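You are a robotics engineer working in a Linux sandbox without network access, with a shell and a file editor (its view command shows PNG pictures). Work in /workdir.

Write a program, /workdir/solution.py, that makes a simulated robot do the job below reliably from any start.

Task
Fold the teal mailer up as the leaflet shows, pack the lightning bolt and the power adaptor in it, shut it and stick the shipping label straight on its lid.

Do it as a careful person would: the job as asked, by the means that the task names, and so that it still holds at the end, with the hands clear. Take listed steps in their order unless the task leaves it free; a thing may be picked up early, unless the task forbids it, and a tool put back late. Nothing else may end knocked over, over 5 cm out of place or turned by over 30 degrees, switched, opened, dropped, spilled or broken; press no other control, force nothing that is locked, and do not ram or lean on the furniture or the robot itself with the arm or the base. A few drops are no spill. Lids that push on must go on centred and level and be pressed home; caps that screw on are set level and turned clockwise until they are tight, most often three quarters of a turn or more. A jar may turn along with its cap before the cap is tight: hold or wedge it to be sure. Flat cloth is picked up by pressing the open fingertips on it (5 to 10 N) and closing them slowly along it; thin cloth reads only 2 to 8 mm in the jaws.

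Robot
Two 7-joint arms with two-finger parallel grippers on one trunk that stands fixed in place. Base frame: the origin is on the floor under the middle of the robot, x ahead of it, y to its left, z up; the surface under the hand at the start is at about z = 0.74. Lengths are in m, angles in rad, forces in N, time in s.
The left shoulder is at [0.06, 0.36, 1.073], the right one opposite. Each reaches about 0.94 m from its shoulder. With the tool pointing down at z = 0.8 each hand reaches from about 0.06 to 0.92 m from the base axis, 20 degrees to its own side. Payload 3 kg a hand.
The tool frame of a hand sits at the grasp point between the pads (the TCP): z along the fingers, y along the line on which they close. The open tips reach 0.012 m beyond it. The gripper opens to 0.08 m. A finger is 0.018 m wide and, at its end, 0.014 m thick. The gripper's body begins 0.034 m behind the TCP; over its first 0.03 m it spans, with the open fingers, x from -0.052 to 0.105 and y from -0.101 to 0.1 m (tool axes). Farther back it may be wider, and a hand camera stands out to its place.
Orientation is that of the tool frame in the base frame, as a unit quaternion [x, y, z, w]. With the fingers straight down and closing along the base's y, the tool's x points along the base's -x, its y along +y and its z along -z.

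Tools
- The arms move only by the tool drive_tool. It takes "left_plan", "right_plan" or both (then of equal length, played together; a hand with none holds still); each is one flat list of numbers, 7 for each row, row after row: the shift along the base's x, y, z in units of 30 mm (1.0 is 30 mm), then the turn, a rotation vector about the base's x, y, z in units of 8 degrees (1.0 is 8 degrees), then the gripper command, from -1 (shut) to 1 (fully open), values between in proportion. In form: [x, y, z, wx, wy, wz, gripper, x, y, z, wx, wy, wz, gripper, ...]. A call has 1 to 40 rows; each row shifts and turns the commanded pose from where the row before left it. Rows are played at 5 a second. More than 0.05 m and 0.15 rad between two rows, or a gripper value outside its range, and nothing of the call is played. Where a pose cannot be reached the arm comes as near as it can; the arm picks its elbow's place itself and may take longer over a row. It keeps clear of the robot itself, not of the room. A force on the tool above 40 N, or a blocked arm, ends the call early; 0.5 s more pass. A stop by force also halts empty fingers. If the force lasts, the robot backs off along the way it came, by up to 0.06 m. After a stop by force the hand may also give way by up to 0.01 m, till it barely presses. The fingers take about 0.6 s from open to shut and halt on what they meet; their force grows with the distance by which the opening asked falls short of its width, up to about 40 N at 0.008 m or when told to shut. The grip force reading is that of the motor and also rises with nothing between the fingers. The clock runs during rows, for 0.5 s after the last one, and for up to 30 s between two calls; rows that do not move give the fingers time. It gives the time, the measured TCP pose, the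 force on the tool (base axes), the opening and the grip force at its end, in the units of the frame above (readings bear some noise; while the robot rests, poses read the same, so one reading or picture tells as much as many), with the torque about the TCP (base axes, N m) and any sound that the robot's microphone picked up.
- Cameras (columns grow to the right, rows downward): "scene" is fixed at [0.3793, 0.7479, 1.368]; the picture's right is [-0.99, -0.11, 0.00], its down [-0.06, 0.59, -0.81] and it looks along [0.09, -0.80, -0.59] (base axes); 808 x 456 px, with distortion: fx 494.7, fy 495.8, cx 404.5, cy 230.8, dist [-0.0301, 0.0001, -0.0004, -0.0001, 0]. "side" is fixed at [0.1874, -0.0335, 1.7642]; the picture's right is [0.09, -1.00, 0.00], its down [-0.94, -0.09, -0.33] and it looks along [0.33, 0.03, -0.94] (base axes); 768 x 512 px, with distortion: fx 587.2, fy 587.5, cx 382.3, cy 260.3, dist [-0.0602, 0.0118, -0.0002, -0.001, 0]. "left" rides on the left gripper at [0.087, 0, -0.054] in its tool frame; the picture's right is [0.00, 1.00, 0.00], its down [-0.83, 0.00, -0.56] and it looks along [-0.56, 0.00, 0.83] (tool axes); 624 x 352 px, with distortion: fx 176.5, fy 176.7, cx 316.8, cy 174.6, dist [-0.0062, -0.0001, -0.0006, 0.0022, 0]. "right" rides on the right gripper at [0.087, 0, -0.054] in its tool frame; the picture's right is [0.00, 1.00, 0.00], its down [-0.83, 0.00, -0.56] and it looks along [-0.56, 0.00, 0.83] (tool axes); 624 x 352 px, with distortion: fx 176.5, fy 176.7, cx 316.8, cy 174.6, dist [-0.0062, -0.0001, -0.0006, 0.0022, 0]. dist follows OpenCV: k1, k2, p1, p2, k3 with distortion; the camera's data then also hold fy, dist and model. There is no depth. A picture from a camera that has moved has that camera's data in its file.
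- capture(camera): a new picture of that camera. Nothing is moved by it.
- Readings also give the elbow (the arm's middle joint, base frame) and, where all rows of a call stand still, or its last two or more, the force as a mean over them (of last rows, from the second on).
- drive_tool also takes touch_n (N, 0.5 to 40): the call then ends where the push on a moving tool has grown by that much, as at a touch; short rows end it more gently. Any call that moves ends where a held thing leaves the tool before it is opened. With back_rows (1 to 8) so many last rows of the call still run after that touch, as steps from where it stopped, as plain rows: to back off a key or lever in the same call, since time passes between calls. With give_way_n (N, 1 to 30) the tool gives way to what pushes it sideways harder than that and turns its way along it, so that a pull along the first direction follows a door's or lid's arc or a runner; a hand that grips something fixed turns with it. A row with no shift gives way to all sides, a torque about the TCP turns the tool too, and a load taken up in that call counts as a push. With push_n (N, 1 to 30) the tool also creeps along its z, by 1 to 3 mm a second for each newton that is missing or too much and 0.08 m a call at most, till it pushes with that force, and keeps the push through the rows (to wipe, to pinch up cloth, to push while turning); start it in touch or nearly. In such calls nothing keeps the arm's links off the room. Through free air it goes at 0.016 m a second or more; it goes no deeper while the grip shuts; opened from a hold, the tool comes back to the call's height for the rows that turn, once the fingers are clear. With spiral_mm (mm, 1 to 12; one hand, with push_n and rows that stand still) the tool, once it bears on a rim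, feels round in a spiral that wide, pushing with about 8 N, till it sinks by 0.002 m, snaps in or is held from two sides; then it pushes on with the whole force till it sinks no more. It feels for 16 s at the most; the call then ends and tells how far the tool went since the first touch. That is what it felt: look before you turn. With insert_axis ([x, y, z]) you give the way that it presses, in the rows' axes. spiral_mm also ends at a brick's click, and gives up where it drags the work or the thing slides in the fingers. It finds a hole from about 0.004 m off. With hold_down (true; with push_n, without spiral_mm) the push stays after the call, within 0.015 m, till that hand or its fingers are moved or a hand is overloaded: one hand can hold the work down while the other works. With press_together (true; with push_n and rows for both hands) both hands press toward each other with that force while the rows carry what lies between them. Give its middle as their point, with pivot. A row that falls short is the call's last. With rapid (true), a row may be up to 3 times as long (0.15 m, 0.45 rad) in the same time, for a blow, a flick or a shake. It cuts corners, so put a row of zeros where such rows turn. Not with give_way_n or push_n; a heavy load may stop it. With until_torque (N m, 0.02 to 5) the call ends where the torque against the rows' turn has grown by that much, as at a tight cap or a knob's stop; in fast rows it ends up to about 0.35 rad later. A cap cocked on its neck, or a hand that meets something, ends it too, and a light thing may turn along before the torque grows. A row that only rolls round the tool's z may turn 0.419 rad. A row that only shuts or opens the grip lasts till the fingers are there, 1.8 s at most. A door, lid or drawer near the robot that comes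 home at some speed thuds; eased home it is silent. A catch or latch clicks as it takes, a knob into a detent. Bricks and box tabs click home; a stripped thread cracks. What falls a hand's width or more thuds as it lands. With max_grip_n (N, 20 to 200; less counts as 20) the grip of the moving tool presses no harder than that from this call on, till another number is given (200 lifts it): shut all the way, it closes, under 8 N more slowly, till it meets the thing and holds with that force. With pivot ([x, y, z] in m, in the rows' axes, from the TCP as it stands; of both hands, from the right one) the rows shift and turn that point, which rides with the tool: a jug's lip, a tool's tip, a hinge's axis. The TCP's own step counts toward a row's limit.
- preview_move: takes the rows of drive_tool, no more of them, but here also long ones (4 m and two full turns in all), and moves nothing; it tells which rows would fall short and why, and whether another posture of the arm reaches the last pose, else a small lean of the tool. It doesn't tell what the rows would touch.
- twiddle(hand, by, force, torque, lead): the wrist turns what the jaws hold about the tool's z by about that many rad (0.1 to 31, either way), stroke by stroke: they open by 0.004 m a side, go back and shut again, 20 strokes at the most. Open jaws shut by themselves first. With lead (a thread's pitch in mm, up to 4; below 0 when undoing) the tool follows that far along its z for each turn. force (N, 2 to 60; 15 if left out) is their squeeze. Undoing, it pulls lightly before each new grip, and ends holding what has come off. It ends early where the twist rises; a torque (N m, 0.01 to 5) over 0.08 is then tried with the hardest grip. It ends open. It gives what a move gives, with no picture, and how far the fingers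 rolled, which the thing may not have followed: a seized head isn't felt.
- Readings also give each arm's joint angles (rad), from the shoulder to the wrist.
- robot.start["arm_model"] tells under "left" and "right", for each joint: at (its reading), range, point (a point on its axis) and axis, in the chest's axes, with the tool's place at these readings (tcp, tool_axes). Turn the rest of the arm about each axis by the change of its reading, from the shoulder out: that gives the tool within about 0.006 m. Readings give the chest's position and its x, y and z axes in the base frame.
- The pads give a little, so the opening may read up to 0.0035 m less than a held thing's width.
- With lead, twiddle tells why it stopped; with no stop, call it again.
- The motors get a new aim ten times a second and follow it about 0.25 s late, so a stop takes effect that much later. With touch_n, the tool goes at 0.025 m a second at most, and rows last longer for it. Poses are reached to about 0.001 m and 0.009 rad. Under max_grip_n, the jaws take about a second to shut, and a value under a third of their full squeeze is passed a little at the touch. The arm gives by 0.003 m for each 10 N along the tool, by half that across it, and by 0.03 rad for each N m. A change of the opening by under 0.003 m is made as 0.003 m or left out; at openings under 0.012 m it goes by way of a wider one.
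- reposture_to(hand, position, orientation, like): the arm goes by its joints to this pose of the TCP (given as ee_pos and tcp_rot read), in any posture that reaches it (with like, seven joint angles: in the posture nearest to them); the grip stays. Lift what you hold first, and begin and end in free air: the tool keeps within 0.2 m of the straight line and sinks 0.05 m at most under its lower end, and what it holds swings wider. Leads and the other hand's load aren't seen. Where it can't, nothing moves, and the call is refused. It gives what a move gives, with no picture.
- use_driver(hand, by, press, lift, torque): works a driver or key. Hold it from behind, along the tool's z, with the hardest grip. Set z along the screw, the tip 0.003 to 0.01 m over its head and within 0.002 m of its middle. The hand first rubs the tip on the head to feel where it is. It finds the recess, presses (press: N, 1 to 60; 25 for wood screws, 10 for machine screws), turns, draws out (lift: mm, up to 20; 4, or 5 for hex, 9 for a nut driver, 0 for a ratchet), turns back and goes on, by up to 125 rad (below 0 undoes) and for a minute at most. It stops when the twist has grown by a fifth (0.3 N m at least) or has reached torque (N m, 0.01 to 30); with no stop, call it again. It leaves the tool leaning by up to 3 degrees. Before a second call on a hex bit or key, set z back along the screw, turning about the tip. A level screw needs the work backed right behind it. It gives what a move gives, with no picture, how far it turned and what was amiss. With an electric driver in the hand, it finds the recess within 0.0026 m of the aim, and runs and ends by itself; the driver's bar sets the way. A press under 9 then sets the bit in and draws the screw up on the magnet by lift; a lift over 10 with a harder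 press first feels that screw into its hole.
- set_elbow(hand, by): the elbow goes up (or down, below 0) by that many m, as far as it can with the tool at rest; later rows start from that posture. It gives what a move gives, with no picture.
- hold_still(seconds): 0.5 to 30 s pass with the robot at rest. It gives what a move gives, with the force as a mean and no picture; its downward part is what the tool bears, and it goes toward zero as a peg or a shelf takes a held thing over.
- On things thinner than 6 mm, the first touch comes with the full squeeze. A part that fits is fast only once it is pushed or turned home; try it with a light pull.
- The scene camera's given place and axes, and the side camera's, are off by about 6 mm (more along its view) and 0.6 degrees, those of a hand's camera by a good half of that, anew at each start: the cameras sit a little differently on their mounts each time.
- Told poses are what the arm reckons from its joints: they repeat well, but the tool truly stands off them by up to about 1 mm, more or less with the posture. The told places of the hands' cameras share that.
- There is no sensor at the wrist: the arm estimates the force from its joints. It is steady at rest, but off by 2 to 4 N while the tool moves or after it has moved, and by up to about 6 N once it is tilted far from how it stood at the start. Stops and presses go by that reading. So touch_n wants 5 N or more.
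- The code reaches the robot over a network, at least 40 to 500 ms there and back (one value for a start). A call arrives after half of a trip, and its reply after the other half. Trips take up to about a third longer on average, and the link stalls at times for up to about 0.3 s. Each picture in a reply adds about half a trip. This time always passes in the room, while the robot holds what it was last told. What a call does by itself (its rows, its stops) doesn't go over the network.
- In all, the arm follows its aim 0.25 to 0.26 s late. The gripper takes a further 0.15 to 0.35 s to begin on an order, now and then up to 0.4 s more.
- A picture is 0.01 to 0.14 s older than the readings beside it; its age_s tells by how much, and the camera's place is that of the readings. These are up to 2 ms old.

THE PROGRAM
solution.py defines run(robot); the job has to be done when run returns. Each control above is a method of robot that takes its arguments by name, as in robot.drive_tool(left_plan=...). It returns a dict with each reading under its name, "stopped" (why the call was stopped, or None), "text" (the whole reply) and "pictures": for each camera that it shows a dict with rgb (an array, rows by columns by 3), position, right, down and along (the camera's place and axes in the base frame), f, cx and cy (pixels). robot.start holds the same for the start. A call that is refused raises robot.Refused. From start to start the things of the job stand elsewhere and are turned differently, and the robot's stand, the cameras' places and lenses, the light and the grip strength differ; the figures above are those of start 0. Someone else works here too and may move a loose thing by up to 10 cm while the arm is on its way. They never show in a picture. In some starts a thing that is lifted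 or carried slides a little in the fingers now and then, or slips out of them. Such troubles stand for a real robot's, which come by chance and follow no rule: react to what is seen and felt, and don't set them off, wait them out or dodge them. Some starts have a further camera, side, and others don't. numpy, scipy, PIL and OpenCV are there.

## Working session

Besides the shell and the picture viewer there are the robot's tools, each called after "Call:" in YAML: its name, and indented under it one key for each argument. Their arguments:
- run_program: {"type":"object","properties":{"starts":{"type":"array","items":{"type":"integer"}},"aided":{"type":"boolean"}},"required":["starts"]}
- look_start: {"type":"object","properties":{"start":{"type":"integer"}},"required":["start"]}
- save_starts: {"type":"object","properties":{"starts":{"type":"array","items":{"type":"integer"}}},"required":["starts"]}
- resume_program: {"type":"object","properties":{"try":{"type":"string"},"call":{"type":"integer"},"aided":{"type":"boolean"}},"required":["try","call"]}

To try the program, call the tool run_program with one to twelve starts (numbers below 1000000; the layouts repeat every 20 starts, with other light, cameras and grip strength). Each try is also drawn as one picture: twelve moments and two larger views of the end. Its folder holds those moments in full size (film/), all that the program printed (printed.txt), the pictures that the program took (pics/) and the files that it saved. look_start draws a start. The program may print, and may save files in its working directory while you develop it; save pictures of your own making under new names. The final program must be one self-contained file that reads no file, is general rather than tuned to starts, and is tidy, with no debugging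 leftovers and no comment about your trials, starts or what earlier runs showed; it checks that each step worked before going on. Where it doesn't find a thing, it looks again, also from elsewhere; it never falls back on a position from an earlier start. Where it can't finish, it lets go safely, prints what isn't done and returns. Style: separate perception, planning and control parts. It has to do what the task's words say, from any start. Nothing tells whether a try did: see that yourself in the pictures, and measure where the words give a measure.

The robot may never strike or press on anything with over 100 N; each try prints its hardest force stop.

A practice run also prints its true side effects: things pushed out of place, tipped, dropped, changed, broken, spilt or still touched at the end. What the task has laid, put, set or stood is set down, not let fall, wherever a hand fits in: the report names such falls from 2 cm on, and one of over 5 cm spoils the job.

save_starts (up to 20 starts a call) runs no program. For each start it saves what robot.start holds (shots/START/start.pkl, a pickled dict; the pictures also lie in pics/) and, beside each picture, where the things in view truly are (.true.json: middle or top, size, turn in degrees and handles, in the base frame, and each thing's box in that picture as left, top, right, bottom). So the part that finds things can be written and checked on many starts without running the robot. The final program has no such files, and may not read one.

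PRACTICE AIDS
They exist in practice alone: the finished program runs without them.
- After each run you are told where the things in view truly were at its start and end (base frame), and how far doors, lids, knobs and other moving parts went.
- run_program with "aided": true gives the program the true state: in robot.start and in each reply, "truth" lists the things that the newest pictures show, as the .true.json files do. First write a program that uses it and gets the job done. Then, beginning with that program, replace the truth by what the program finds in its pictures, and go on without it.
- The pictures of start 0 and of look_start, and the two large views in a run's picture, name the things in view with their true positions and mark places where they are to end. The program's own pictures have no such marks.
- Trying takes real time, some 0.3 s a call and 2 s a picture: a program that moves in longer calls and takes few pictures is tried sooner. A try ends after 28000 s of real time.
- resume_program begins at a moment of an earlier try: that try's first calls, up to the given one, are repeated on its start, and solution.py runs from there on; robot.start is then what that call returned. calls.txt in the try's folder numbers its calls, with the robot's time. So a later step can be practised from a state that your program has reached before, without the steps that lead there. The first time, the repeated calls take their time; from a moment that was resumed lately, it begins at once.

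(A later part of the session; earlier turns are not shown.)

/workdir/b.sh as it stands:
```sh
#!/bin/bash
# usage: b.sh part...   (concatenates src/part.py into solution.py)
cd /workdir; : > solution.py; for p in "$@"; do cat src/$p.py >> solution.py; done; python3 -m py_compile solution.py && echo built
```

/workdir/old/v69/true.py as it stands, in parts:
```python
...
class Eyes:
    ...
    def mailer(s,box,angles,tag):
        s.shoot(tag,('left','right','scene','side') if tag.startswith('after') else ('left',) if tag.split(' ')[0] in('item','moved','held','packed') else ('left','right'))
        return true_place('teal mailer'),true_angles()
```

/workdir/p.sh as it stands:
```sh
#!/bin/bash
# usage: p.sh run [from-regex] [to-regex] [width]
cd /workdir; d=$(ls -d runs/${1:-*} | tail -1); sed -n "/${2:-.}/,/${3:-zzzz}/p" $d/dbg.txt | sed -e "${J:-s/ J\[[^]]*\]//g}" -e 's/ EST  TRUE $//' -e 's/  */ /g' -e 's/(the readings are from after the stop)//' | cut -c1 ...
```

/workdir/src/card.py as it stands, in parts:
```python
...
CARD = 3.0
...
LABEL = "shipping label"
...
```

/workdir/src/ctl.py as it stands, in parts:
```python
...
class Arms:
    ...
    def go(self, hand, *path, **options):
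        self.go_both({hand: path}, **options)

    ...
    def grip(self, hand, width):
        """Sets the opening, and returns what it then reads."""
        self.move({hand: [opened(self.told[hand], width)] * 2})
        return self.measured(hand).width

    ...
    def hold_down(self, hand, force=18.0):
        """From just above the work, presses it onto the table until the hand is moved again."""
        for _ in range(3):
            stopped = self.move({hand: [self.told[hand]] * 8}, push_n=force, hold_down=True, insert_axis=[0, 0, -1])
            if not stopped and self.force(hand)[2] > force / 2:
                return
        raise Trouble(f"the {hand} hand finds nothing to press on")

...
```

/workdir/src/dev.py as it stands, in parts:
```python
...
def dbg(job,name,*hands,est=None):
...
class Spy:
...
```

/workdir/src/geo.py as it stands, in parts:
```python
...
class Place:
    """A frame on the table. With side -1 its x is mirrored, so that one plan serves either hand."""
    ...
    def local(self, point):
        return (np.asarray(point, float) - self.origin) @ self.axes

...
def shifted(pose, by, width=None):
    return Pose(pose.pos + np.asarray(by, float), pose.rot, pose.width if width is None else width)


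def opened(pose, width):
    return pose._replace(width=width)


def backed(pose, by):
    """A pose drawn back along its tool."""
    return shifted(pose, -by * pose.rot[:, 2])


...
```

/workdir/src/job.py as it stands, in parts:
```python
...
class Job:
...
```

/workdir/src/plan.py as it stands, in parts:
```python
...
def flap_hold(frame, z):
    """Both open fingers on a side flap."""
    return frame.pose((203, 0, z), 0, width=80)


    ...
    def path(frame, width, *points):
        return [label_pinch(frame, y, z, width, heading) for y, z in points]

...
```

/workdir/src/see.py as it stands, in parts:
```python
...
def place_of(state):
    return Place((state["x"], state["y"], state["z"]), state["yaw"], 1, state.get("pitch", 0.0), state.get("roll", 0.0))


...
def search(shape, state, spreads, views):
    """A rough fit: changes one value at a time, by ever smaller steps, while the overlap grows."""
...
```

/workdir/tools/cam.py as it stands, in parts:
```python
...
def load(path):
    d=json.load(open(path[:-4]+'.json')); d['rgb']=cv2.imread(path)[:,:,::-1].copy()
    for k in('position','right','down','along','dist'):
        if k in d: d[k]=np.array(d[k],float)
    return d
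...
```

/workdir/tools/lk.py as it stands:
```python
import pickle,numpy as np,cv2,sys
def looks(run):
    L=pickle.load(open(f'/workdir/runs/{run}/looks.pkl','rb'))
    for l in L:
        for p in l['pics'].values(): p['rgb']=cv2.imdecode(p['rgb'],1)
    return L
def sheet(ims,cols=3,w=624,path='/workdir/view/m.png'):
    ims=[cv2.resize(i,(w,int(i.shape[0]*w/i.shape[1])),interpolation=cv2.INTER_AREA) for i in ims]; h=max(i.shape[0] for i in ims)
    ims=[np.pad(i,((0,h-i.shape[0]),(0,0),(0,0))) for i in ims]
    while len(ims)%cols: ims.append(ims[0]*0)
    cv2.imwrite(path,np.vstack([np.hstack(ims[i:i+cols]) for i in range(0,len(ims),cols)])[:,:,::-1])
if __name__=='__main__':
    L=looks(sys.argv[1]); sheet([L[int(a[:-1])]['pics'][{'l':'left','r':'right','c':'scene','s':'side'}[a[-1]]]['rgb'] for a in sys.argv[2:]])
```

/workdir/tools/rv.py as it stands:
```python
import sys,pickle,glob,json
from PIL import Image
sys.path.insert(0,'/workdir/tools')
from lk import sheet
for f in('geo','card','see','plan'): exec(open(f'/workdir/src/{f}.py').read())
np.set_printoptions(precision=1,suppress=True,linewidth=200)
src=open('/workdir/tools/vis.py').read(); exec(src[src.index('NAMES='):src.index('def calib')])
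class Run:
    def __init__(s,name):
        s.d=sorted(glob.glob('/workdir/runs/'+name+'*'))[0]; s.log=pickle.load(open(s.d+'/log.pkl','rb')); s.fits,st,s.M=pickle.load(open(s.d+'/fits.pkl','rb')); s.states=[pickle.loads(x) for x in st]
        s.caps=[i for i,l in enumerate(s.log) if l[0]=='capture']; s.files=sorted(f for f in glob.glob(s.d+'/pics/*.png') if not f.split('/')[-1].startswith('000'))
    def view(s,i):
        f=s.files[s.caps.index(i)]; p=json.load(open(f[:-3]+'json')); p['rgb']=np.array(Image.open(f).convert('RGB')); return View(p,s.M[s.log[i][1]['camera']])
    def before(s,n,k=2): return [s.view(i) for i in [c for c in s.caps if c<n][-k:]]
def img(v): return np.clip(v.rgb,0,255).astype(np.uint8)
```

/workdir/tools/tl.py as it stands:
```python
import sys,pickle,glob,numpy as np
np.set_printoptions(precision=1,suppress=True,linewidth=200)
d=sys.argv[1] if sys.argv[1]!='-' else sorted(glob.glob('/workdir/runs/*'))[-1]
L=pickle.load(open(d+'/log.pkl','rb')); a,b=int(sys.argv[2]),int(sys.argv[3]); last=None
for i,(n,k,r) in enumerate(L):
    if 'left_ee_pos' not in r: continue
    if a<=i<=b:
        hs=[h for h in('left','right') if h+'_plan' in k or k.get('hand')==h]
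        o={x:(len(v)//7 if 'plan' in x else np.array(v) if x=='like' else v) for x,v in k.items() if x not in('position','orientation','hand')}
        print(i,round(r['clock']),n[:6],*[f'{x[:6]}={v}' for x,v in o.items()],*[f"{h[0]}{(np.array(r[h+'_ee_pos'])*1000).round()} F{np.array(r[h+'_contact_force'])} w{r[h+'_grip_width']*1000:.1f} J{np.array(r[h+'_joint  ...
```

Call:
resume_program:
  try: "074_start5"
  call: 83
  aided: true

```text
start 5: the program ran to its end; ended at 164 s after 17 calls; force stops 0; side effects: order box front is still touched; picture: runs/075_start5/film.png
truly, at the start (base frame, m): teal mailer middle [0.54, -0.007, 0.741], turned -116.0 degrees; lightning bolt middle [0.521, 0.299, 0.748], turned -13.0 degrees; teal mailer inside top [0.543, -0.009, 0.743], turned -116.0 degrees; power adaptor middle [0.666, 0.254, 0.751], turned -8.0 degrees; shipping label middle [0.763, -0.259, 0.815], turned -127.0 degrees; teal mailer left front ear middle [0.511, 0.134, 0.741], turned to -0.0 degrees (shut 90.0, open 0.0); teal mailer left inner wall middle [0.623, 0.168, 0.741], turned to 0.0 degrees (shut 90.0, open 0.0); teal mailer left wall top middle [0.609, 0.137, 0.741], turned to 0.0 degrees (shut 90.0, open 0.0); teal mailer right back ear middle [0.568, -0.148, 0.741], turned to 0.0 degrees (shut 90.0, open 0.0); teal mailer left outer wall middle [0.594, 0.106, 0.741], turned to -0.0 degrees (shut 90.0, open 0.0); teal mailer right lid wing middle [0.652, -0.177, 0.741], turned to 0.0 degrees (shut 90.0, open 0.0); teal mailer right inner wall middle [0.456, -0.182, 0.741], turned to 0.0 degrees (shut 90.0, open 0.0); teal mailer right wall top middle [0.471, -0.151, 0.741], turned to 0.0 degrees (shut 90.0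, open 0.0); teal mailer right outer wall middle [0.486, -0.12, 0.741], turned to -0.0 degrees (shut 90.0, open 0.0); teal mailer front wall middle [0.46, 0.031, 0.741], turned to 0.0 degrees (shut 90.0, open 0.0); label feeder middle [0.794, -0.282, 0.777], turned -127.0 degrees
truly, at the end (base frame, m): teal mailer middle [0.448, 0.01, 0.774], turned -90.0 degrees; lightning bolt middle [0.699, 0.341, 0.748], turned 0.0 degrees; teal mailer inside top [0.452, 0.01, 0.773], turned -90.0 degrees; power adaptor middle [0.666, 0.254, 0.751], turned -8.0 degrees; shipping label middle [0.763, -0.259, 0.815], turned -127.0 degrees; teal mailer left front ear middle [0.402, 0.125, 0.836], turned to -0.0 degrees (shut 90.0, open 0.0); teal mailer front wall middle [0.402, 0.01, 0.837], turned to 57.5 degrees (shut 90.0, open 0.0); teal mailer left outer wall middle [0.448, 0.135, 0.774], turned to 0.1 degrees (shut 90.0, open 0.0); teal mailer left wall top middle [0.448, 0.17, 0.774], turned to -0.0 degrees (shut 90.0, open 0.0); teal mailer left inner wall middle [0.448, 0.204, 0.774], turned to -0.0 degrees (shut 90.0, open 0.0); teal mailer right front ear middle [0.402, -0.105, 0.836], turned to -0.0 degrees (shut 90.0, open 0.0); teal mailer left back ear middle [0.523, 0.125, 0.753], turned to 0.0 degrees (shut 90.0, open 0.0); teal mailer back wall middle [0.524, 0.01, 0.754], turned to 56.5 degrees (shut 90.0, open 0.0); teal mailer right outer wall middle [0.448, -0.115, 0.774], turned to 0.6 degrees (shut 90.0, open 0.0); teal mailer left lid wing middle [0.603, 0.115, 0.789], turned to 0.0 degrees (shut 90.0, open 0.0); teal mailer lid middle [0.603, 0.01, 0.789], turned to 2.6 degrees (shut 90.0, open 0.0)
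truly, parts that move: teal mailer left front ear turns from 90 (shut) to 0 (open) degrees: -0 at the start, -0 to -0 on the way, -0 at the end; teal mailer left inner wall turns from 90 (shut) to 0 (open) degrees: 0 at the start, 0 to 0 on the way, -0 at the end; teal mailer left wall top turns from 90 (shut) to 0 (open) degrees: 0 at the start, 0 to 0 on the way, -0 at the end; teal mailer right back ear turns from 90 (shut) to 0 (open) degrees: 0 at the start, 0 to 0 on the way, 0 at the end; teal mailer left outer wall turns from 90 (shut) to 0 (open) degrees: -0 at the start, -0 to 0.1 on the way, 0.1 at the end; teal mailer right lid wing turns from 90 (shut) to 0 (open) degrees: 0 at the start, 0 to 0.3 on the way, 0.3 at the end; teal mailer right inner wall turns from 90 (shut) to 0 (open) degrees: 0 at the start, 0 to 0 on the way, -0 at the end; teal mailer right wall top turns from 90 (shut) to 0 (open) degrees: 0 at the start, 0 to 0 on the way, -0 at the end
before {'name': 'teal mailer', 'centre': [0.476, 0.009, 0.742], 'size': [0.186, 0.113, 0.003], 'yaw': -90.0, 'tilt': 1, 'foot_top_z': [0.74, 0.744]} {'name': 'teal mailer front wall', 'centre': [0.408, 0.01, 0.772], 'moves': 'turns', 'axis': [0.0, 1.0, 0.0], 'pivot': [0.419, 0.01, 0.743], 'now': 68.1, 'shut_open': [90.0, 0.0]}
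open {'name': 'teal mailer', 'centre': [0.499, 0.01, 0.747], 'size': [0.186, 0.113, 0.003], 'yaw': -90.0, 'tilt': 6, 'foot_top_z': [0.74, 0.754]} {'name': 'teal mailer front wall', 'centre': [0.433, 0.01, 0.782], 'moves': 'turns', 'axis': [0.0, 1.0, 0.0], 'pivot': [0.443, 0.01, 0.753], 'now': 66.4, 'shut_open': [90.0, 0.0]}
back 0 {'name': 'teal mailer', 'centre': [0.492, 0.011, 0.754], 'size': [0.186, 0.113, 0.003], 'yaw': -90.0, 'tilt': 12, 'foot_top_z': [0.74, 0.767]} {'name': 'teal mailer front wall', 'centre': [0.427, 0.011, 0.796], 'moves': 'turns', 'axis': [0.0, 1.0, 0.0], 'pivot': [0.436, 0.011, 0.766], 'now': 60.6, 'shut_open': [90.0, 0.0]}
back 1 {'name': 'teal mailer', 'centre': [0.48, 0.011, 0.76], 'size': [0.186, 0.113, 0.003], 'yaw': -90.0, 'tilt': 19, 'foot_top_z': [0.74, 0.78]} {'name': 'teal mailer front wall', 'centre': [0.42, 0.011, 0.809], 'moves': 'turns', 'axis': [0.0, 1.0, 0.0], 'pivot': [0.427, 0.011, 0.779], 'now': 58.2, 'shut_open': [90.0, 0.0]}
back 2 {'name': 'teal mailer', 'centre': [0.466, 0.01, 0.767], 'size': [0.186, 0.113, 0.003], 'yaw': -90.0, 'tilt': 26, 'foot_top_z': [0.741, 0.793]} {'name': 'teal mailer front wall', 'centre': [0.412, 0.01, 0.823], 'moves': 'turns', 'axis': [0.0, 1.0, 0.0], 'pivot': [0.415, 0.01, 0.792], 'now': 57.7, 'shut_open': [90.0, 0.0]}
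back 3 {'name': 'teal mailer', 'centre': [0.448, 0.01, 0.774], 'size': [0.186, 0.113, 0.003], 'yaw': -90.0, 'tilt': 34, 'foot_top_z': [0.741, 0.807]} {'name': 'teal mailer front wall', 'centre': [0.402, 0.01, 0.837], 'moves': 'turns', 'axis': [0.0, 1.0, 0.0], 'pivot': [0.401, 0.01, 0.806], 'now': 57.5, 'shut_open': [90.0, 0.0]}
```

```bash
cd /workdir; ls runs/075_start5/pics; cat runs/075_start5/dbg.txt | cut -c1-200; python3 - <<'E'
import sys; sys.path.insert(0,'/workdir/tools')
from lk import *
import glob
fs=sorted(glob.glob('/workdir/runs/075_start5/pics/*left.png'))
ims=[cv2.imread(f)[:,:,::-1] for f in fs[-6:]]
sheet([cv2.resize(i[100:352,160:480],None,fx=2,fy=2,interpolation=cv2.INTER_CUBIC) for i in (ims[0],ims[1],ims[4])],3,560)
E
```

```text
107_left.json
107_left.png
108_scene.json
108_scene.png
110_left.json
110_left.png
111_scene.json
111_scene.png
113_left.json
113_left.png
114_scene.json
114_scene.png
116_left.json
116_left.png
117_scene.json
117_scene.png
119_left.json
119_left.png
120_scene.json
120_scene.png
122_left.json
122_left.png
123_scene.json
123_scene.png
156 #3 before: l[-58.3 -73.4  47.1] w2.4 F[-0.4 -1.2  0.1] J[-0.7  1.2  1.3  2.5 -2.   1.2  0.4] box[1. 1. 2.] -90/1 b=57 f=68 l=2
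158 #6 open: l[-58.8 -73.   47.4] w59.8 F[-0.5 -0.9 -0.2] J[-0.7  1.2  1.3  2.5 -2.   1.2  0.4] box[ 0. 24.  7.] -90/6 b=57 f=66 l=2
159 #9 back 0: l[-59.4 -78.8  61. ] w59.8 F[ 0.9 -1.1 -0.8] J[-0.7  1.1  1.3  2.6 -2.   1.2  0.4] box[-1. 17. 14.] -90/12 b=57 f=61 l=3
161 #12 back 1: l[-59.7 -84.3  74.8] w59.8 F[ 1.   0.1 -2.6] J[-0.8  1.1  1.4  2.6 -1.9  1.2  0.4] box[-1.  5. 20.] -90/19 b=57 f=58 l=3
162 #15 back 2: l[-59.2 -89.8  88.9] w59.8 F[ 0.9 -0.2 -2.4] J[-0.8  1.1  1.4  2.6 -1.9  1.2  0.4] box[-0. -9. 27.] -90/26 b=57 f=58 l=3
163 #18 back 3: l[-58.8 -96.3 102.8] w59.8 F[-0.3  0.  -0.5] J[-0.8  1.1  1.5  2.6 -1.8  1.2  0.4] box[ -0. -27.  34.] -90/34 b=56 f=58 l=3
```

View /workdir/view/m.png

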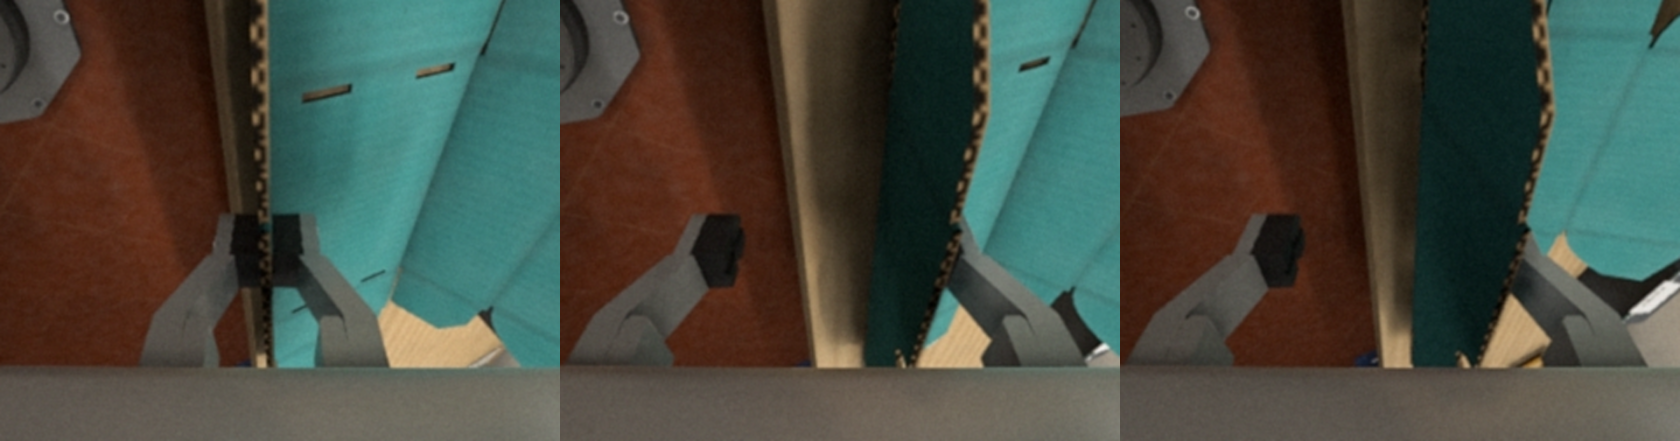

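```bash
cd /workdir; python3 - <<'E'
import pickle,glob,re
for d in sorted(glob.glob('/workdir/runs/07[234]*')):
    try: L=pickle.load(open(d+'/log.pkl','rb'))
    except Exception: continue
    D=open(d+'/dbg.txt').read()
    m=re.search(r'#(\d+) carried: (\w)',D)
    if not m: continue
    i=int(m.group(1)); h={'l':'left','r':'right'}[m.group(2)]
    print(d[-12:],h,i,' '.join(f"{L[k][2][h+'_grip_width']*1000:.1f}/{L[k][2][h+'_grip_force']:.0f}" for k in range(i-3,min(i+13,len(L))) if h+'_grip_width' in L[k][2]))
E
python3 tools/tl.py runs/074_start5 68 72
```

```text
s/073_start0 left 90 2.7/40 2.7/40 2.7/39 2.7/40 2.7/40 2.7/40 2.7/40 2.7/40 2.7/40 2.7/40 2.7/40 2.7/41 2.7/40 29.6/0 29.6/0
/073_start10 right 73 40.0/0 2.6/40 2.6/40 2.6/40 2.6/40 2.6/40 2.4/40 2.4/40 2.4/40 2.4/40 2.4/40 2.4/40 2.4/40 30.4/0 30.4/0
s/073_start5 left 114 40.0/0 2.4/39 2.4/38 2.4/40 2.4/39 2.4/39 2.4/39 2.4/39 2.4/39 2.4/39 2.4/39 2.4/39 2.4/39 30.4/0 30.4/0
s/073_start9 right 107 40.0/0 3.0/24 3.0/24 3.0/24 3.0/24 3.0/24 3.0/24 3.0/24 3.0/24 3.0/24 3.0/23 3.0/24 3.0/24 30.0/0 30.0/0
s/074_start0 left 90 2.7/40 2.7/40 2.7/40 2.7/40 2.7/40 2.7/40 2.7/40 2.7/40 2.7/40 2.7/39 2.7/40 2.7/40 2.7/40 2.7/40 60.0/0
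/074_start10 right 77 40.0/0 2.6/40 2.6/40 2.6/40 2.6/40 2.6/40 2.6/40 2.6/40 2.6/40 2.6/40 2.6/40 2.6/40 2.6/40 2.6/40 59.8/0
/074_start13 left 98 40.0/0 2.6/29 2.6/29 2.6/29 2.6/29 2.6/29 2.6/30 2.6/29 2.6/29 2.6/29 2.6/29 2.6/29 2.6/29 2.6/29 59.5/0
/074_start17 right 95 39.9/0 2.7/25 2.7/25 2.7/25 2.7/25 2.7/25 2.7/25 2.7/25 2.7/25 2.7/24 2.7/25 2.7/25 2.7/25 59.7/0 59.7/0
s/074_start5 left 72 40.0/0 2.5/39 2.4/39 2.4/39 2.5/39 2.5/38 2.5/39 2.5/39 2.5/39 2.5/38 2.5/39 2.5/38 2.5/39 2.4/39 59.8/0
s/074_start9 left 79 40.0/0 3.0/24 3.0/24 3.0/24 3.0/24 3.0/24 3.0/24 3.0/24 3.0/24 3.0/24 3.0/24 3.0/24 3.0/24 3.0/24 59.9/0
69 115 drive_ left_p=2 l[496.  81. 784.] F[-0.9 -0.8 -0.9] w40.0 J[-0.9  1.4  1.2  2.4 -2.2  1.  -0.3] 
70 116 drive_ left_p=2 l[496.  81. 784.] F[-1.4 -0.7 -0.8] w2.5 J[-0.9  1.4  1.2  2.4 -2.2  1.  -0.3] 
71 123 drive_ left_p=30 l[ 366.   79. 1054.] F[ 0.7 -1.5 -2.1] w2.4 J[-1.1  1.   2.2  2.7 -1.5  1.4  0.2] 
72 124 set_el by=-0.03220911474606169 l[ 366.   79. 1054.] F[ 1.1 -0.6 -2.5] w2.4 J[-1.1  1.1  2.2  2.7 -1.6  1.5  0.2] 
```

```bash
cd /workdir; cat > src/t1.py <<'E'
RESUME=None
def run(robot):
    job=Job(Spy(robot)); a=job.arms; job.mailer.update(x=475,y=10,yaw=-90); B=job.box
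    def snap(n):
        job.arms.robot.capture(camera='left'); dbg(job,n,'left','right')
    a.told['left']=opened(a.told['left'],0)
    a.grip('left',12); snap('open 12')
    p=a.told['left']
    a.go('left',shifted(p,(-4,0,0))); snap('back4')
    a.go('left',shifted(p,(4,0,0))); snap('fwd4')
    a.go('left',p); a.grip('left',24); snap('open 24')
    a.go('left',flap_hold(B,150)._replace(pos=p.pos,rot=p.rot,width=24))
    a.go('right',flap_hold(B,200),flap_hold(B,8),2.0,flap_hold(B,CARD+1)); a.hold_down('right'); snap('held')
    a.grip('left',60); snap('open 60')
    for i in range(4):
        a.go('left',12.0,backed(a.told['left'],15)); snap(f'back {i}')
E
./b.sh geo card see plan ctl job dev t1
```

```text
built
```

Call:
resume_program:
  try: "074_start5"
  call: 83
  aided: true

```text
start 5: the program ran to its end; ended at 175 s after 23 calls; force stops 0; side effects: order box right inner is still touched; picture: runs/076_start5/film.png
truly, at the start (base frame, m): teal mailer middle [0.54, -0.007, 0.741], turned -116.0 degrees; lightning bolt middle [0.521, 0.299, 0.748], turned -13.0 degrees; teal mailer inside top [0.543, -0.009, 0.743], turned -116.0 degrees; power adaptor middle [0.666, 0.254, 0.751], turned -8.0 degrees; shipping label middle [0.763, -0.259, 0.815], turned -127.0 degrees; teal mailer left front ear middle [0.511, 0.134, 0.741], turned to -0.0 degrees (shut 90.0, open 0.0); teal mailer left inner wall middle [0.623, 0.168, 0.741], turned to 0.0 degrees (shut 90.0, open 0.0); teal mailer left wall top middle [0.609, 0.137, 0.741], turned to 0.0 degrees (shut 90.0, open 0.0); teal mailer right back ear middle [0.568, -0.148, 0.741], turned to 0.0 degrees (shut 90.0, open 0.0); teal mailer left outer wall middle [0.594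, 0.106, 0.741], turned to -0.0 degrees (shut 90.0, open 0.0); teal mailer right lid wing middle [0.652, -0.177, 0.741], turned to 0.0 degrees (shut 90.0, open 0.0); teal mailer right inner wall middle [0.456, -0.182, 0.741], turned to 0.0 degrees (shut 90.0, open 0.0); teal mailer right wall top middle [0.471, -0.151, 0.741], turned to 0.0 degrees (shut 90.0, open 0.0); teal mailer right outer wall middle [0.486, -0.12, 0.741], turned to -0.0 degrees (shut 90.0, open 0.0); teal mailer front wall middle [0.46, 0.031, 0.741], turned to 0.0 degrees (shut 90.0, open 0.0); label feeder middle [0.794, -0.282, 0.777], turned -127.0 degrees
truly, at the end (base frame, m): teal mailer middle [0.482, 0.01, 0.742], turned -91.0 degrees; lightning bolt middle [0.699, 0.341, 0.748], turned 0.0 degrees; teal mailer inside top [0.486, 0.01, 0.743], turned -91.0 degrees; power adaptor middle [0.666, 0.254, 0.751], turned -8.0 degrees; shipping label middle [0.763, -0.259, 0.815], turned -127.0 degrees; teal mailer right inner wall middle [0.48, -0.185, 0.741], turned to 0.1 degrees (shut 90.0, open 0.0); teal mailer right wall top middle [0.481, -0.15, 0.741], turned to -0.1 degrees (shut 90.0, open 0.0); teal mailer right outer wall middle [0.481, -0.115, 0.742], turned to -0.0 degrees (shut 90.0, open 0.0); teal mailer left front ear middle [0.413, 0.125, 0.768], turned to -0.0 degrees (shut 90.0, open 0.0); teal mailer front wall middle [0.411, 0.01, 0.769], turned to 61.3 degrees (shut 90.0, open 0.0); teal mailer right front ear middle [0.41, -0.105, 0.768], turned to -0.0 degrees (shut 90.0, open 0.0); teal mailer right back ear middle [0.554, -0.106, 0.767], turned to 0.0 degrees (shut 90.0, open 0.0); teal mailer left outer wall middle [0.484, 0.135, 0.742], turned to 0.0 degrees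 (shut 90.0, open 0.0); teal mailer left wall top middle [0.484, 0.169, 0.742], turned to -0.0 degrees (shut 90.0, open 0.0); teal mailer right lid wing middle [0.599, -0.097, 0.843], turned to 0.3 degrees (shut 90.0, open 0.0); teal mailer left inner wall middle [0.484, 0.204, 0.742], turned to -0.0 degrees (shut 90.0, open 0.0)
truly, parts that move: teal mailer left front ear turns from 90 (shut) to 0 (open) degrees: -0 at the start, -0 to -0 on the way, -0 at the end; teal mailer left inner wall turns from 90 (shut) to 0 (open) degrees: 0 at the start, 0 to 0 on the way, -0 at the end; teal mailer left wall top turns from 90 (shut) to 0 (open) degrees: 0 at the start, 0 to 0 on the way, -0 at the end; teal mailer right back ear turns from 90 (shut) to 0 (open) degrees: 0 at the start, 0 to 0 on the way, 0 at the end; teal mailer left outer wall turns from 90 (shut) to 0 (open) degrees: -0 at the start, -0 to 0.1 on the way, 0 at the end; teal mailer right lid wing turns from 90 (shut) to 0 (open) degrees: 0 at the start, 0 to 0.3 on the way, 0.3 at the end; teal mailer right inner wall turns from 90 (shut) to 0 (open) degrees: 0 at the start, 0 to 0.1 on the way, 0.1 at the end; teal mailer right wall top turns from 90 (shut) to 0 (open) degrees: 0 at the start, -0.1 to 0 on the way, -0.1 at the end
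```

```bash
cd /workdir; ./p.sh 076
```

```text
ls: cannot access 'runs/076': No such file or directory
sed: can't read /dbg.txt: No such file or directory
```

```bash
cd /workdir; ./p.sh '076*'
```

```text
157 #3 open 12: l[-58.6 -73.3 47.3] w12.4 F[-0.2 -1.7 -0.4] r[479.5 -53.4 340.1] w0.0 F[-0.3 -1. 2.3] box[0. 6. 3.] -90/2 b=57 f=66 l=2
158 #5 back4: l[-58.7 -76.9 47.3] w12.4 F[ 0.7 -0.3 -0.8] r[479.5 -53.4 340.1] w0.0 F[-0.3 -1. 2.3] box[0. 5. 1.] -90/0 b=57 f=61 l=3
159 #7 fwd4: l[-58.8 -69. 47.2] w12.4 F[ 0.9 -0.6 -0.8] r[479.5 -53.3 340. ] w0.0 F[-0.3 -1. 2.2] box[0. 7. 1.] -91/0 b=57 f=61 l=3
161 #10 open 24: l[-58.6 -73. 47.3] w24.4 F[ 0.6 0.4 -1.1] r[479.5 -53.4 340.1] w0.0 F[-0.6 -0.7 2.3] box[0. 7. 1.] -91/0 b=57 f=61 l=3
168 #14 held: l[-58.8 -73.3 47.4] w24.4 F[ 0.3 0.6 -0.5] r[202.7 -0.4 14.8] w80.0 F[ 0.5 -4.1 17.6] box[0. 7. 2.] -91/0 b=57 f=61 l=3
170 #16 open 60: l[-58.9 -73.6 47.6] w60.4 F[ 0.4 0.6 -0.4] r[202.7 -0.4 14.8] w80.0 F[ 0.5 -4. 17.6] box[0. 7. 2.] -91/0 b=57 f=61 l=3
171 #18 back 0: l[-58.6 -79.6 61.7] w60.4 F[ 0.1 -0.5 -0.8] r[202.7 -0.4 14.8] w80.0 F[ 0.5 -4. 17.8] box[0. 7. 2.] -91/0 b=57 f=61 l=3
172 #20 back 1: l[-59. -84.6 75.1] w60.4 F[-0.3 0.3 -1.2] r[202.7 -0.4 14.8] w80.0 F[ 0.3 -3.8 17.5] box[0. 7. 2.] -91/0 b=57 f=61 l=3
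173 #22 back 2: l[-58.9 -90.2 88.4] w60.4 F[ 0.3 -0.2 -1.4] r[202.7 -0.4 14.8] w80.0 F[ 0.3 -3.7 17.6] box[0. 7. 2.] -91/0 b=57 f=61 l=3
175 #24 back 3: l[-59.5 -95.9 102. ] w60.4 F[-0.4 0.4 -0.7] r[202.7 -0.4 14.8] w80.0 F[-0. -3.8 17.4] box[0. 7. 2.] -91/0 b=57 f=61 l=3
```

```bash
cd /workdir; cat > src/t1.py <<'E'
RESUME=None
def run(robot):
    job=Job(Spy(robot)); a=job.arms; job.mailer.update(x=475,y=10,yaw=-90); B=job.box
    def snap(n):
        job.arms.robot.capture(camera='left'); dbg(job,n,'left')
    a.told['left']=opened(a.told['left'],0)
    a.grip('left',12); snap('open 12')
    p=a.told['left']
    a.go('left',3.0,backed(p,-6)); snap('deeper')
    a.go('left',p); snap('up')
    a.grip('left',24); snap('open 24')
    a.go('left',backed(a.told['left'],15)); snap('back')
    a.grip('left',0); snap('again')
    a.grip('left',60); snap('open 60')
E
./b.sh geo card see plan ctl job dev t1
```

```text
built
```

Call:
resume_program:
  try: "074_start5"
  call: 83
  aided: true

```text
start 5: the program ran to its end; ended at 166 s after 14 calls; force stops 0; side effects: none; picture: runs/077_start5/film.png
truly, at the start (base frame, m): teal mailer middle [0.54, -0.007, 0.741], turned -116.0 degrees; lightning bolt middle [0.521, 0.299, 0.748], turned -13.0 degrees; teal mailer inside top [0.543, -0.009, 0.743], turned -116.0 degrees; power adaptor middle [0.666, 0.254, 0.751], turned -8.0 degrees; shipping label middle [0.763, -0.259, 0.815], turned -127.0 degrees; teal mailer left front ear middle [0.511, 0.134, 0.741], turned to -0.0 degrees (shut 90.0, open 0.0); teal mailer left inner wall middle [0.623, 0.168, 0.741], turned to 0.0 degrees (shut 90.0, open 0.0); teal mailer left wall top middle [0.609, 0.137, 0.741], turned to 0.0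 degrees (shut 90.0, open 0.0); teal mailer right back ear middle [0.568, -0.148, 0.741], turned to 0.0 degrees (shut 90.0, open 0.0); teal mailer left outer wall middle [0.594, 0.106, 0.741], turned to -0.0 degrees (shut 90.0, open 0.0); teal mailer right lid wing middle [0.652, -0.177, 0.741], turned to 0.0 degrees (shut 90.0, open 0.0); teal mailer right inner wall middle [0.456, -0.182, 0.741], turned to 0.0 degrees (shut 90.0, open 0.0); teal mailer right wall top middle [0.471, -0.151, 0.741], turned to 0.0 degrees (shut 90.0, open 0.0); teal mailer right outer wall middle [0.486, -0.12, 0.741], turned to -0.0 degrees (shut 90.0, open 0.0); teal mailer front wall middle [0.46, 0.031, 0.741], turned to 0.0 degrees (shut 90.0, open 0.0); label feeder middle [0.794, -0.282, 0.777], turned -127.0 degrees
truly, at the end (base frame, m): teal mailer middle [0.48, 0.01, 0.741], turned -90.0 degrees; lightning bolt middle [0.699, 0.341, 0.748], turned 0.0 degrees; teal mailer inside top [0.484, 0.01, 0.743], turned -90.0 degrees; power adaptor middle [0.666, 0.254, 0.751], turned -8.0 degrees; shipping label middle [0.763, -0.259, 0.815], turned -127.0 degrees; teal mailer left front ear middle [0.409, 0.125, 0.768], turned to -0.0 degrees (shut 90.0, open 0.0); teal mailer front wall middle [0.408, 0.01, 0.769], turned to 61.3 degrees (shut 90.0, open 0.0); teal mailer left outer wall middle [0.48, 0.135, 0.742], turned to 0.0 degrees (shut 90.0, open 0.0); teal mailer left wall top middle [0.48, 0.17, 0.742], turned to -0.0 degrees (shut 90.0, open 0.0); teal mailer left inner wall middle [0.48, 0.204, 0.742], turned to -0.0 degrees (shut 90.0, open 0.0); teal mailer left back ear middle [0.553, 0.125, 0.767], turned to 0.0 degrees (shut 90.0, open 0.0); teal mailer back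 wall middle [0.553, 0.01, 0.768], turned to 56.9 degrees (shut 90.0, open 0.0); teal mailer right front ear middle [0.408, -0.105, 0.768], turned to -0.0 degrees (shut 90.0, open 0.0); teal mailer right outer wall middle [0.479, -0.115, 0.742], turned to 0.4 degrees (shut 90.0, open 0.0); teal mailer left lid wing middle [0.599, 0.115, 0.842], turned to 0.0 degrees (shut 90.0, open 0.0); teal mailer lid middle [0.598, 0.009, 0.842], turned to 2.7 degrees (shut 90.0, open 0.0)
truly, parts that move: teal mailer left front ear turns from 90 (shut) to 0 (open) degrees: -0 at the start, -0 to -0 on the way, -0 at the end; teal mailer left inner wall turns from 90 (shut) to 0 (open) degrees: 0 at the start, 0 to 0 on the way, -0 at the end; teal mailer left wall top turns from 90 (shut) to 0 (open) degrees: 0 at the start, 0 to 0 on the way, -0 at the end; teal mailer right back ear turns from 90 (shut) to 0 (open) degrees: 0 at the start, 0 to 0 on the way, 0 at the end; teal mailer left outer wall turns from 90 (shut) to 0 (open) degrees: -0 at the start, -0 to 0.1 on the way, 0 at the end; teal mailer right lid wing turns from 90 (shut) to 0 (open) degrees: 0 at the start, 0 to 0 on the way, 0 at the end; teal mailer right inner wall turns from 90 (shut) to 0 (open) degrees: 0 at the start, 0 to 0 on the way, 0 at the end; teal mailer right wall top turns from 90 (shut) to 0 (open) degrees: 0 at the start, 0 to 0 on the way, 0 at the end
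```

```bash
cd /workdir; ./p.sh '077*'
```

```text
157 #3 open 12: l[-58.6 -73.3 47.3] w12.4 F[-0.2 -1.7 -0.4] box[0. 6. 3.] -90/2 b=57 f=66 l=2
158 #5 deeper: l[-58.7 -70.6 42.1] w12.4 F[ 0.9 -0.5 0.1] box[0. 6. 1.] -90/0 b=57 f=61 l=3
160 #7 up: l[-59.1 -73.1 46.6] w12.4 F[ 1.5 0.1 -0.8] box[0. 6. 1.] -90/0 b=57 f=61 l=3
161 #9 open 24: l[-58.9 -73.2 47.1] w24.4 F[ 1.3 0.2 -0.8] box[0. 6. 1.] -90/0 b=57 f=61 l=3
162 #11 back: l[-59. -79.2 61.1] w24.4 F[ 0.7 -0.6 -1.7] box[0. 6. 1.] -90/0 b=57 f=61 l=3
164 #13 again: l[-59.1 -79.1 61.4] w2.2 F[ 1.2 -0.1 -1.2] box[0. 5. 1.] -90/0 b=57 f=65 l=3
166 #15 open 60: l[-59.1 -79.2 60.9] w59.5 F[ 1.1 -0.2 -1.1] box[0. 5. 1.] -90/0 b=57 f=61 l=3
```

```bash
cd /workdir; python3 tools/tl.py runs/074_start0 358 366 | cut -c1-230; python3 tools/tl.py runs/074_start17 355 362| cut -c1-230;  python3 tools/tl.py runs/074_start9 111 116| cut -c1-230; ./p.sh 074_start0 'creasing the right wing 0' 'squaring' 200; ./p.sh 074_start9 'rolling the right side 0' 'packing the l' 200
```

```text
358 712 drive_ left_p=4 l[373.  52. 820.] F[-0.2 -1.9  3. ] w80.2 J[-0.4  0.5  1.1  2.5 -1.   0.6 -0.1] 
359 716 drive_ right_=21 r[ 534. -128.  874.] F[ 2.7  1.  -0.9] w60.0 J[-1.2  1.4  1.3  2.4 -1.1  0.6 -0.7] 
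360 718 drive_ right_=2 r[ 534. -128.  874.] F[ 2.6  1.6 -1. ] w2.7 J[-1.2  1.4  1.3  2.4 -1.1  0.6 -0.7] 
361 720 drive_ left_p=8 push_n=22 hold_d=True insert=[0, 0, -1] l[374.  52. 814.] F[ 0.   3.4 20.5] w80.2 J[-0.4  0.5  1.   2.5 -1.   0.5 -0.1] 
362 723 drive_ right_=12 r[ 493. -104.  875.] F[ 3.2 -4.7 -1.3] w2.7 J[-1.1  1.4  1.4  2.6 -2.5  0.9  1.3] 
363 727 hold_s second=3 
364 728 drive_ right_=15 r[ 493. -102.  876.] F[ 2.4 -0.8  0. ] w19.8 J[-1.1  1.4  1.3  2.6 -2.4  0.9  1.3] stopped in row 3 (left hand): the force on the tool passed its limit at 40 N (the readings
365 729 drive_ right_=4 r[ 491. -103.  876.] F[ 2.1 -0.6 -1. ] w31.5 J[-1.1  1.4  1.4  2.6 -2.4  0.9  1.3] 
366 731 drive_ right_=5 r[ 430. -140.  946.] F[ 1.2 -0.3 -0.6] w31.5 J[-1.4  1.3  1.6  2.8 -2.2  0.9  1.2] 
356 700 drive_ left_p=4 l[379.  62. 821.] F[ 0.2 -0.5  0. ] w79.8 J[-0.5  0.6  1.1  2.5 -1.   0.6 -0.2] 
357 705 drive_ right_=21 r[ 529. -127.  874.] F[ 1.  -2.4  2. ] w60.0 J[-1.2  1.4  1.3  2.4 -1.2  0.6 -0.6] 
358 707 drive_ right_=2 r[ 529. -126.  874.] F[ 1.1 -2.1  1.7] w2.7 J[-1.2  1.4  1.3  2.4 -1.2  0.6 -0.6] 
359 708 drive_ left_p=8 push_n=22 hold_d=True insert=[0, 0, -1] l[379.  62. 817.] F[ 0.5 -0.1  0.3] w79.8 J[-0.5  0.6  1.1  2.5 -1.   0.6 -0.2] stopped in row 2 (left hand): the force on the tool passed its limit at 40 N (the read
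360 710 drive_ left_p=8 push_n=22 hold_d=True insert=[0, 0, -1] l[380.  62. 815.] F[-1.6  5.6 22.8] w79.4 J[-0.5  0.6  1.1  2.5 -1.1  0.6 -0.1] 
361 713 drive_ right_=12 r[ 489. -100.  875.] F[ 0.8 -3.6  0.3] w2.7 J[-1.1  1.4  1.4  2.6 -2.5  1.   1.3] 
362 716 hold_s second=3 
111 243 hold_s second=3 
112 245 drive_ right_=6 r[409.   9. 801.] F[0.8 0.5 0.3] w0.0 J[-0.   0.6  0.8  2.3 -0.8  0.5  1.4] 
113 248 drive_ right_=10 r[ 396. -110. 1012.] F[ 1.3 -1.2  0.1] w0.0 J[-1.3  0.7  2.   2.5 -0.7  1.1  0.4] 
114 249 drive_ left_p=6 l[476. 245. 755.] F[-0.7  1.   1. ] w79.9 J[-1.2  1.2  1.2  2.4 -1.6  1.1 -0.3] stopped in row 2 (left hand): the force on the tool passed its limit at 40 N (the readings
115 252 drive_ left_p=9 right_=9 l[ 476.  226. 1070.] F[-1.3  0.6 -0.7] w0.0 J[-1.5  1.4  2.   2.4 -0.9  1.3 -0.6] r[ 476. -145. 1070.] F[ 1.5 -0.2 -0.3] w0.0 J[-1.4  1.1  1.9  2.4 -0.8  1.1 -0.5] 
116 254 hold_s second=0.5 
701 #354 ==== creasing the right wing 0:
708 #358 confirm: sup 0.67 at(476,1,-91) err(0.2,-2.3,0.1) EST b=88 f=90 lw=53 l=8 t=64 TRUE b=90 f=90 lw=56 l=4 t=66
728 #365 TROUBLE stopped in row 3 (left hand): the force on the tool passed its limit at 40 N : l[ -49.2 -101.6 74.5] w79.8 F[ 1.6 -1.1 1.8] r[103.7 17.5 135.6] w19.8 F[0.8 2.4 0. ] box[-5. 1. 1.] -91
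742 #377 look: sup 0.84 at(477,5,-91) err(-0.5,-1.5,0.1) EST b=89 f=92 lw=53 l=7 rw=33 t=64 TRUE b=90 f=91 lw=56 l=4 rw=32 t=65
742 #377 ==== creasing the right wing 1:
750 #381 confirm: sup 0.70 at(477,4,-91) err(-0.3,-2.4,0.1) EST b=89 f=92 lw=53 l=7 rw=33 t=64 TRUE b=90 f=91 lw=56 l=3 rw=32 t=65
775 #389 wing: r[ 85.6 -2.4 134. ] w45.6 F[ 2.7 2.3 -0.6] l[ -49.4 -102.2 74.5] w79.8 F[-1.7 -1. 21.3] box[0. 2. 2.] -92/0 b=90 f=91 lw=56 l=4 rw=99 t=65
789 #401 look: sup 0.82 at(479,2,-92) err(0.1,-1.5,0.2) EST b=89 f=90 lw=53 l=6 rw=52 t=64 TRUE b=90 f=90 lw=56 l=4 rw=55 t=65
789 #401 ==== squaring the wings 0:
362 #164 ==== rolling the right side 0:
371 #170 confirm: sup 0.74 at(474,38,-90) err(0.1,-3.6,-0.2) EST b=86 f=87 l=4 TRUE b=88 f=87 l=2 rbe=-2 rfe=-4
377 #172 holding: l[-64.5 -60.2 53.2] w3.0 F[-1.1 -1.5 0.3] box[-3. 1. 4.] -90/3 b=88 f=88 l=2 rbe=-2 rfe=-4
390 #176 dwell: r[ 65.6 -73.6 50.2] w79.9 F[-1.2 2. -0.4] box[-3. 0. 4.] -90/2 b=88 f=88 l=2 rbe=-2 rfe=143
402 #178 dwell: r[110.6 16.2 44. ] w79.5 F[ 0.1 -0.1 -0.2] box[-4. 1. 5.] -89/3 b=88 f=88 l=2 rbe=147 rfe=82
410 #183 ears: r[282.9 -7.7 145.6] w0.0 F[-0.4 0.9 0.5] sup 0.54 at(479,170,-90) err(2.5,6.9,-1.0) EST b=91 f=85 l=4 rbe=175 rfe=5 TRUE b=89 f=88 l=2 rbe=84 rfe=82
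410 #183 TROUBLE an ear has not stayed in: l[-64.4 -60.8 53.3] w3.0 F[-1.6 -2.4 0.9] r[282.9 -7.7 145.6] w0.0 F[-0.4 0.9 0.5] box[-3. 1. 4.] -89/3 b=89 f=88 l=2 rbe=84 rfe=82
422 #192 look: sup 0.90 at(474,163,-89) err(-0.8,-0.5,-0.3) EST b=87 f=89 l=6 rbe=19 rfe=18 ri=4 TRUE b=89 f=88 l=2 rbe=84 rfe=82
422 #192 ==== rolling the right side 1:
431 #198 confirm: sup 0.70 at(474,160,-89) err(-0.5,-3.2,-0.4) EST b=87 f=89 l=6 rbe=19 rfe=18 ri=4 TRUE b=89 f=88 l=2 rbe=84 rfe=82
437 #200 holding: l[-64.3 -60.4 53.2] w3.0 F[-2.3 -1.4 -0.1] box[-0. 1. 5.] -89/4 b=89 f=89 l=3 rbe=84 rfe=82
450 #204 dwell: r[ 66.8 -73.8 50.1] w79.9 F[0.8 2.1 1.1] box[0. 0. 5.] -90/3 b=89 f=89 l=3 rbe=84 rfe=143
463 #206 dwell: r[111.1 15.5 44.1] w79.9 F[-1. 0.5 -0.2] box[-1. 1. 5.] -90/4 b=89 f=89 l=3 rbe=151 rfe=84
470 #211 ears: r[283.7 -8.4 145.4] w0.0 F[0.2 2.1 0.7] sup 0.60 at(474,162,-90) err(-1.2,2.0,0.0) EST b=91 f=85 l=6 rbe=161 rfe=100 ri=4 TRUE b=89 f=89 l=3 rfe=84
485 #216 raised: r[114.9 -8.2 103.3] w0.0 F[0.4 0.5 0.8] box[-1. 1. 4.] -90/3 b=89 f=88 l=3 ri=4 ro=86 rt=5
493 #217 rolled: r[84.8 2.5 44.5] w20.0 F[-6.4 0.1 16.5] box[-1. 1. 1.] -89/0 b=89 f=86 l=3 ri=62 rt=98
498 #218 press 8.4: r[85.2 2.5 44.5] w19.6 F[-0.3 -1.9 22.6] box[-1. 1. 1.] -89/0 b=89 f=86 l=3 ri=63 rt=98
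500 #219 open: r[85.3 2.5 44.5] w19.6 F[ 0.7 -2. 22.7] box[-1. 1. 1.] -89/0 b=89 f=86 l=3 ri=64 rt=97
508 #222 press 8.0: r[87.3 2.1 45.3] w18.1 F[-2.9 -7.5 21.8] box[1. 1. 1.] -90/0 b=89 f=85 l=3 ri=72
510 #223 open: r[87.3 2.3 45.2] w18.5 F[-2. -6.7 21.8] box[1. 1. 1.] -90/0 b=89 f=85 l=3 ri=73
518 #226 press 8.8: r[88.8 3.2 45.4] w16.6 F[-3.6 -7.8 21.1] box[1. 2. 1.] -90/0 b=89 f=84 l=3 ri=82 rt=84
520 #227 open: r[88.5 4.8 41.9] w17.8 F[-6.3 -4.1 21.4] box[1. 2. 1.] -90/0 b=89 f=84 l=3 ri=82 rt=84
529 #230 press 7.6: r[90. 5. 40.8] w12.6 F[-1.2 -3.1 20.5] box[1. 2. 1.] -90/0 b=89 f=84 l=3 ri=104 rt=70
531 #231 open: r[90.3 5.7 33.1] w16.3 F[-2.3 -4.3 21.9] box[1. 1. 1.] -90/0 b=89 f=85 l=3 ri=101 rt=73
539 #234 press 8.4: r[90.4 6.1 32. ] w9.6 F[ 4.5 -1.5 21.7] box[0. 0. 1.] -90/0 <heard: click, click> b=89 f=86 l=3 ri=96 rt=84
542 #235 open: r[89.5 5.9 31.4] w15.5 F[ 0.3 -0.8 20.6] box[0. 0. 1.] -90/0 b=89 f=86 l=3
562 #247 look: sup 0.90 at(472,9,-90) err(-1.4,-1.6,-0.4) EST b=87 f=90 l=5 rbe=84 rfe=85 TRUE b=89 f=89 l=2
562 #247 ==== packing the lightning bolt 0:
```

```bash
cd /workdir; cat > /tmp/a.py <<'E'
exec(open('/workdir/tools/rv.py').read())
for n in (9,17,0):
    R=Run(f'074_start{n}')
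    for f in R.fits:
        if f[2]==LABEL and f[1].startswith('label') and f[0]>R.fits[-1][0]-40:
            T=f[4]; m=T['teal mailer']; l=T['shipping label']; B=Place(np.array(m['centre'])*1000,m['yaw'])
            print(n,f[0],B.local(np.array(l['centre'])*1000),l['yaw']-m['yaw'],l['tilt'],'est',B.local(place_of(f[3]).origin),round(f[3]['yaw']-m['yaw'],1))
    print(R.log[0][2]['arm_model']['right']['range'])
E
python3 /tmp/a.py; ./p.sh 074_start10 'packing the l.* 0' 'packing the p' 200 | head -12; ls start0/pics; cat start0/pics/000_scene.true.json 2>/dev/null | head -c 600; grep -h -o '"name": "[^"]*"' shots/0/pics/*.true.json | sort | uniq
```

```text
9 457 [23.1 -3.6 63. ] 1.0 2 est [25.9 -4.1 65.1] 2.3
[[-2.86234, 2.86234], [-1.72788, 1.72788], [-2.86234, 2.86234], [0.10472, 3.03687], [-2.86234, 2.86234], [-0.57596, 3.12414], [-3.64774, 2.07694]]
17 438 [24.9  3.3 65. ] 0.0 0 est [24.3  3.7 65.1] 0.5
[[-2.86234, 2.86234], [-1.72788, 1.72788], [-2.86234, 2.86234], [0.10472, 3.03687], [-2.86234, 2.86234], [-0.57596, 3.12414], [-3.64774, 2.07694]]
0 493 [23.7  5.7 65. ] -1.0 0 est [24.4  4.1 65.1] -1.1
[[-2.86234, 2.86234], [-1.72788, 1.72788], [-2.86234, 2.86234], [0.10472, 3.03687], [-2.86234, 2.86234], [-0.57596, 3.12414], [-3.64774, 2.07694]]
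462 #217 ==== packing the lightning bolt 0:
468 #221 find lightning bolt 0: sup 0.88 at(310,346,-86) err(0.2,-0.2,1.1)
479 #227 hover 110: sup 0.77 at(310,344,-85) err(-0.3,-1.6,1.6)
481 #228 TROUBLE a hand fell short of its pose: l[-336.3 -117. 89.2] w70.0 F[-0. 0.7 0.5] r[185.5 1.6 330.7] w0.0 F[-0.6 -1.9 2.7] box[1. 1. 1.] -90/0 b=89 f=89 l=3
488 #235 look: sup 0.92 at(472,10,-90) err(-1.3,0.7,-0.2) EST b=87 f=91 l=6 TRUE b=89 f=89 l=3
488 #235 ==== packing the lightning bolt 1:
493 #239 find lightning bolt 0: sup 0.86 at(310,346,-86) err(0.1,-0.2,1.4)
509 #246 hover 110: sup 0.77 at(310,344,-86) err(-0.2,-2.0,1.3)
514 #249 hover 40: sup 0.77 at(362,291,-85) err(-0.3,-1.9,0.7)
516 #252 hover 40: sup 0.78 at(362,291,-85) err(-0.1,-2.1,0.8)
520 #254 gripped: l[-281.8 -111.3 18.2] w40.0 F[0.7 0.7 0. ] box[1. 1. 1.] -90/0 b=89 f=89 l=3
524 #258 confirm: sup 0.91 at(472,10,-90) err(-0.8,1.5,-0.3) EST b=87 f=91 l=6 TRUE b=89 f=89 l=3
000_left.json
000_left.png
000_right.json
000_right.png
000_scene.json
000_scene.png
000_side.json
000_side.png
"name": "label feeder"
"name": "lightning bolt"
"name": "power adaptor"
"name": "shipping label"
"name": "teal mailer back wall"
"name": "teal mailer inside"
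"name": "teal mailer left back ear"
"name": "teal mailer left inner wall"
"name": "teal mailer left lid wing"
"name": "teal mailer left outer wall"
"name": "teal mailer left wall top"
"name": "teal mailer lid"
"name": "teal mailer right front ear"
"name": "teal mailer right wall top"
"name": "teal mailer tuck flap"
"name": "teal mailer"
```

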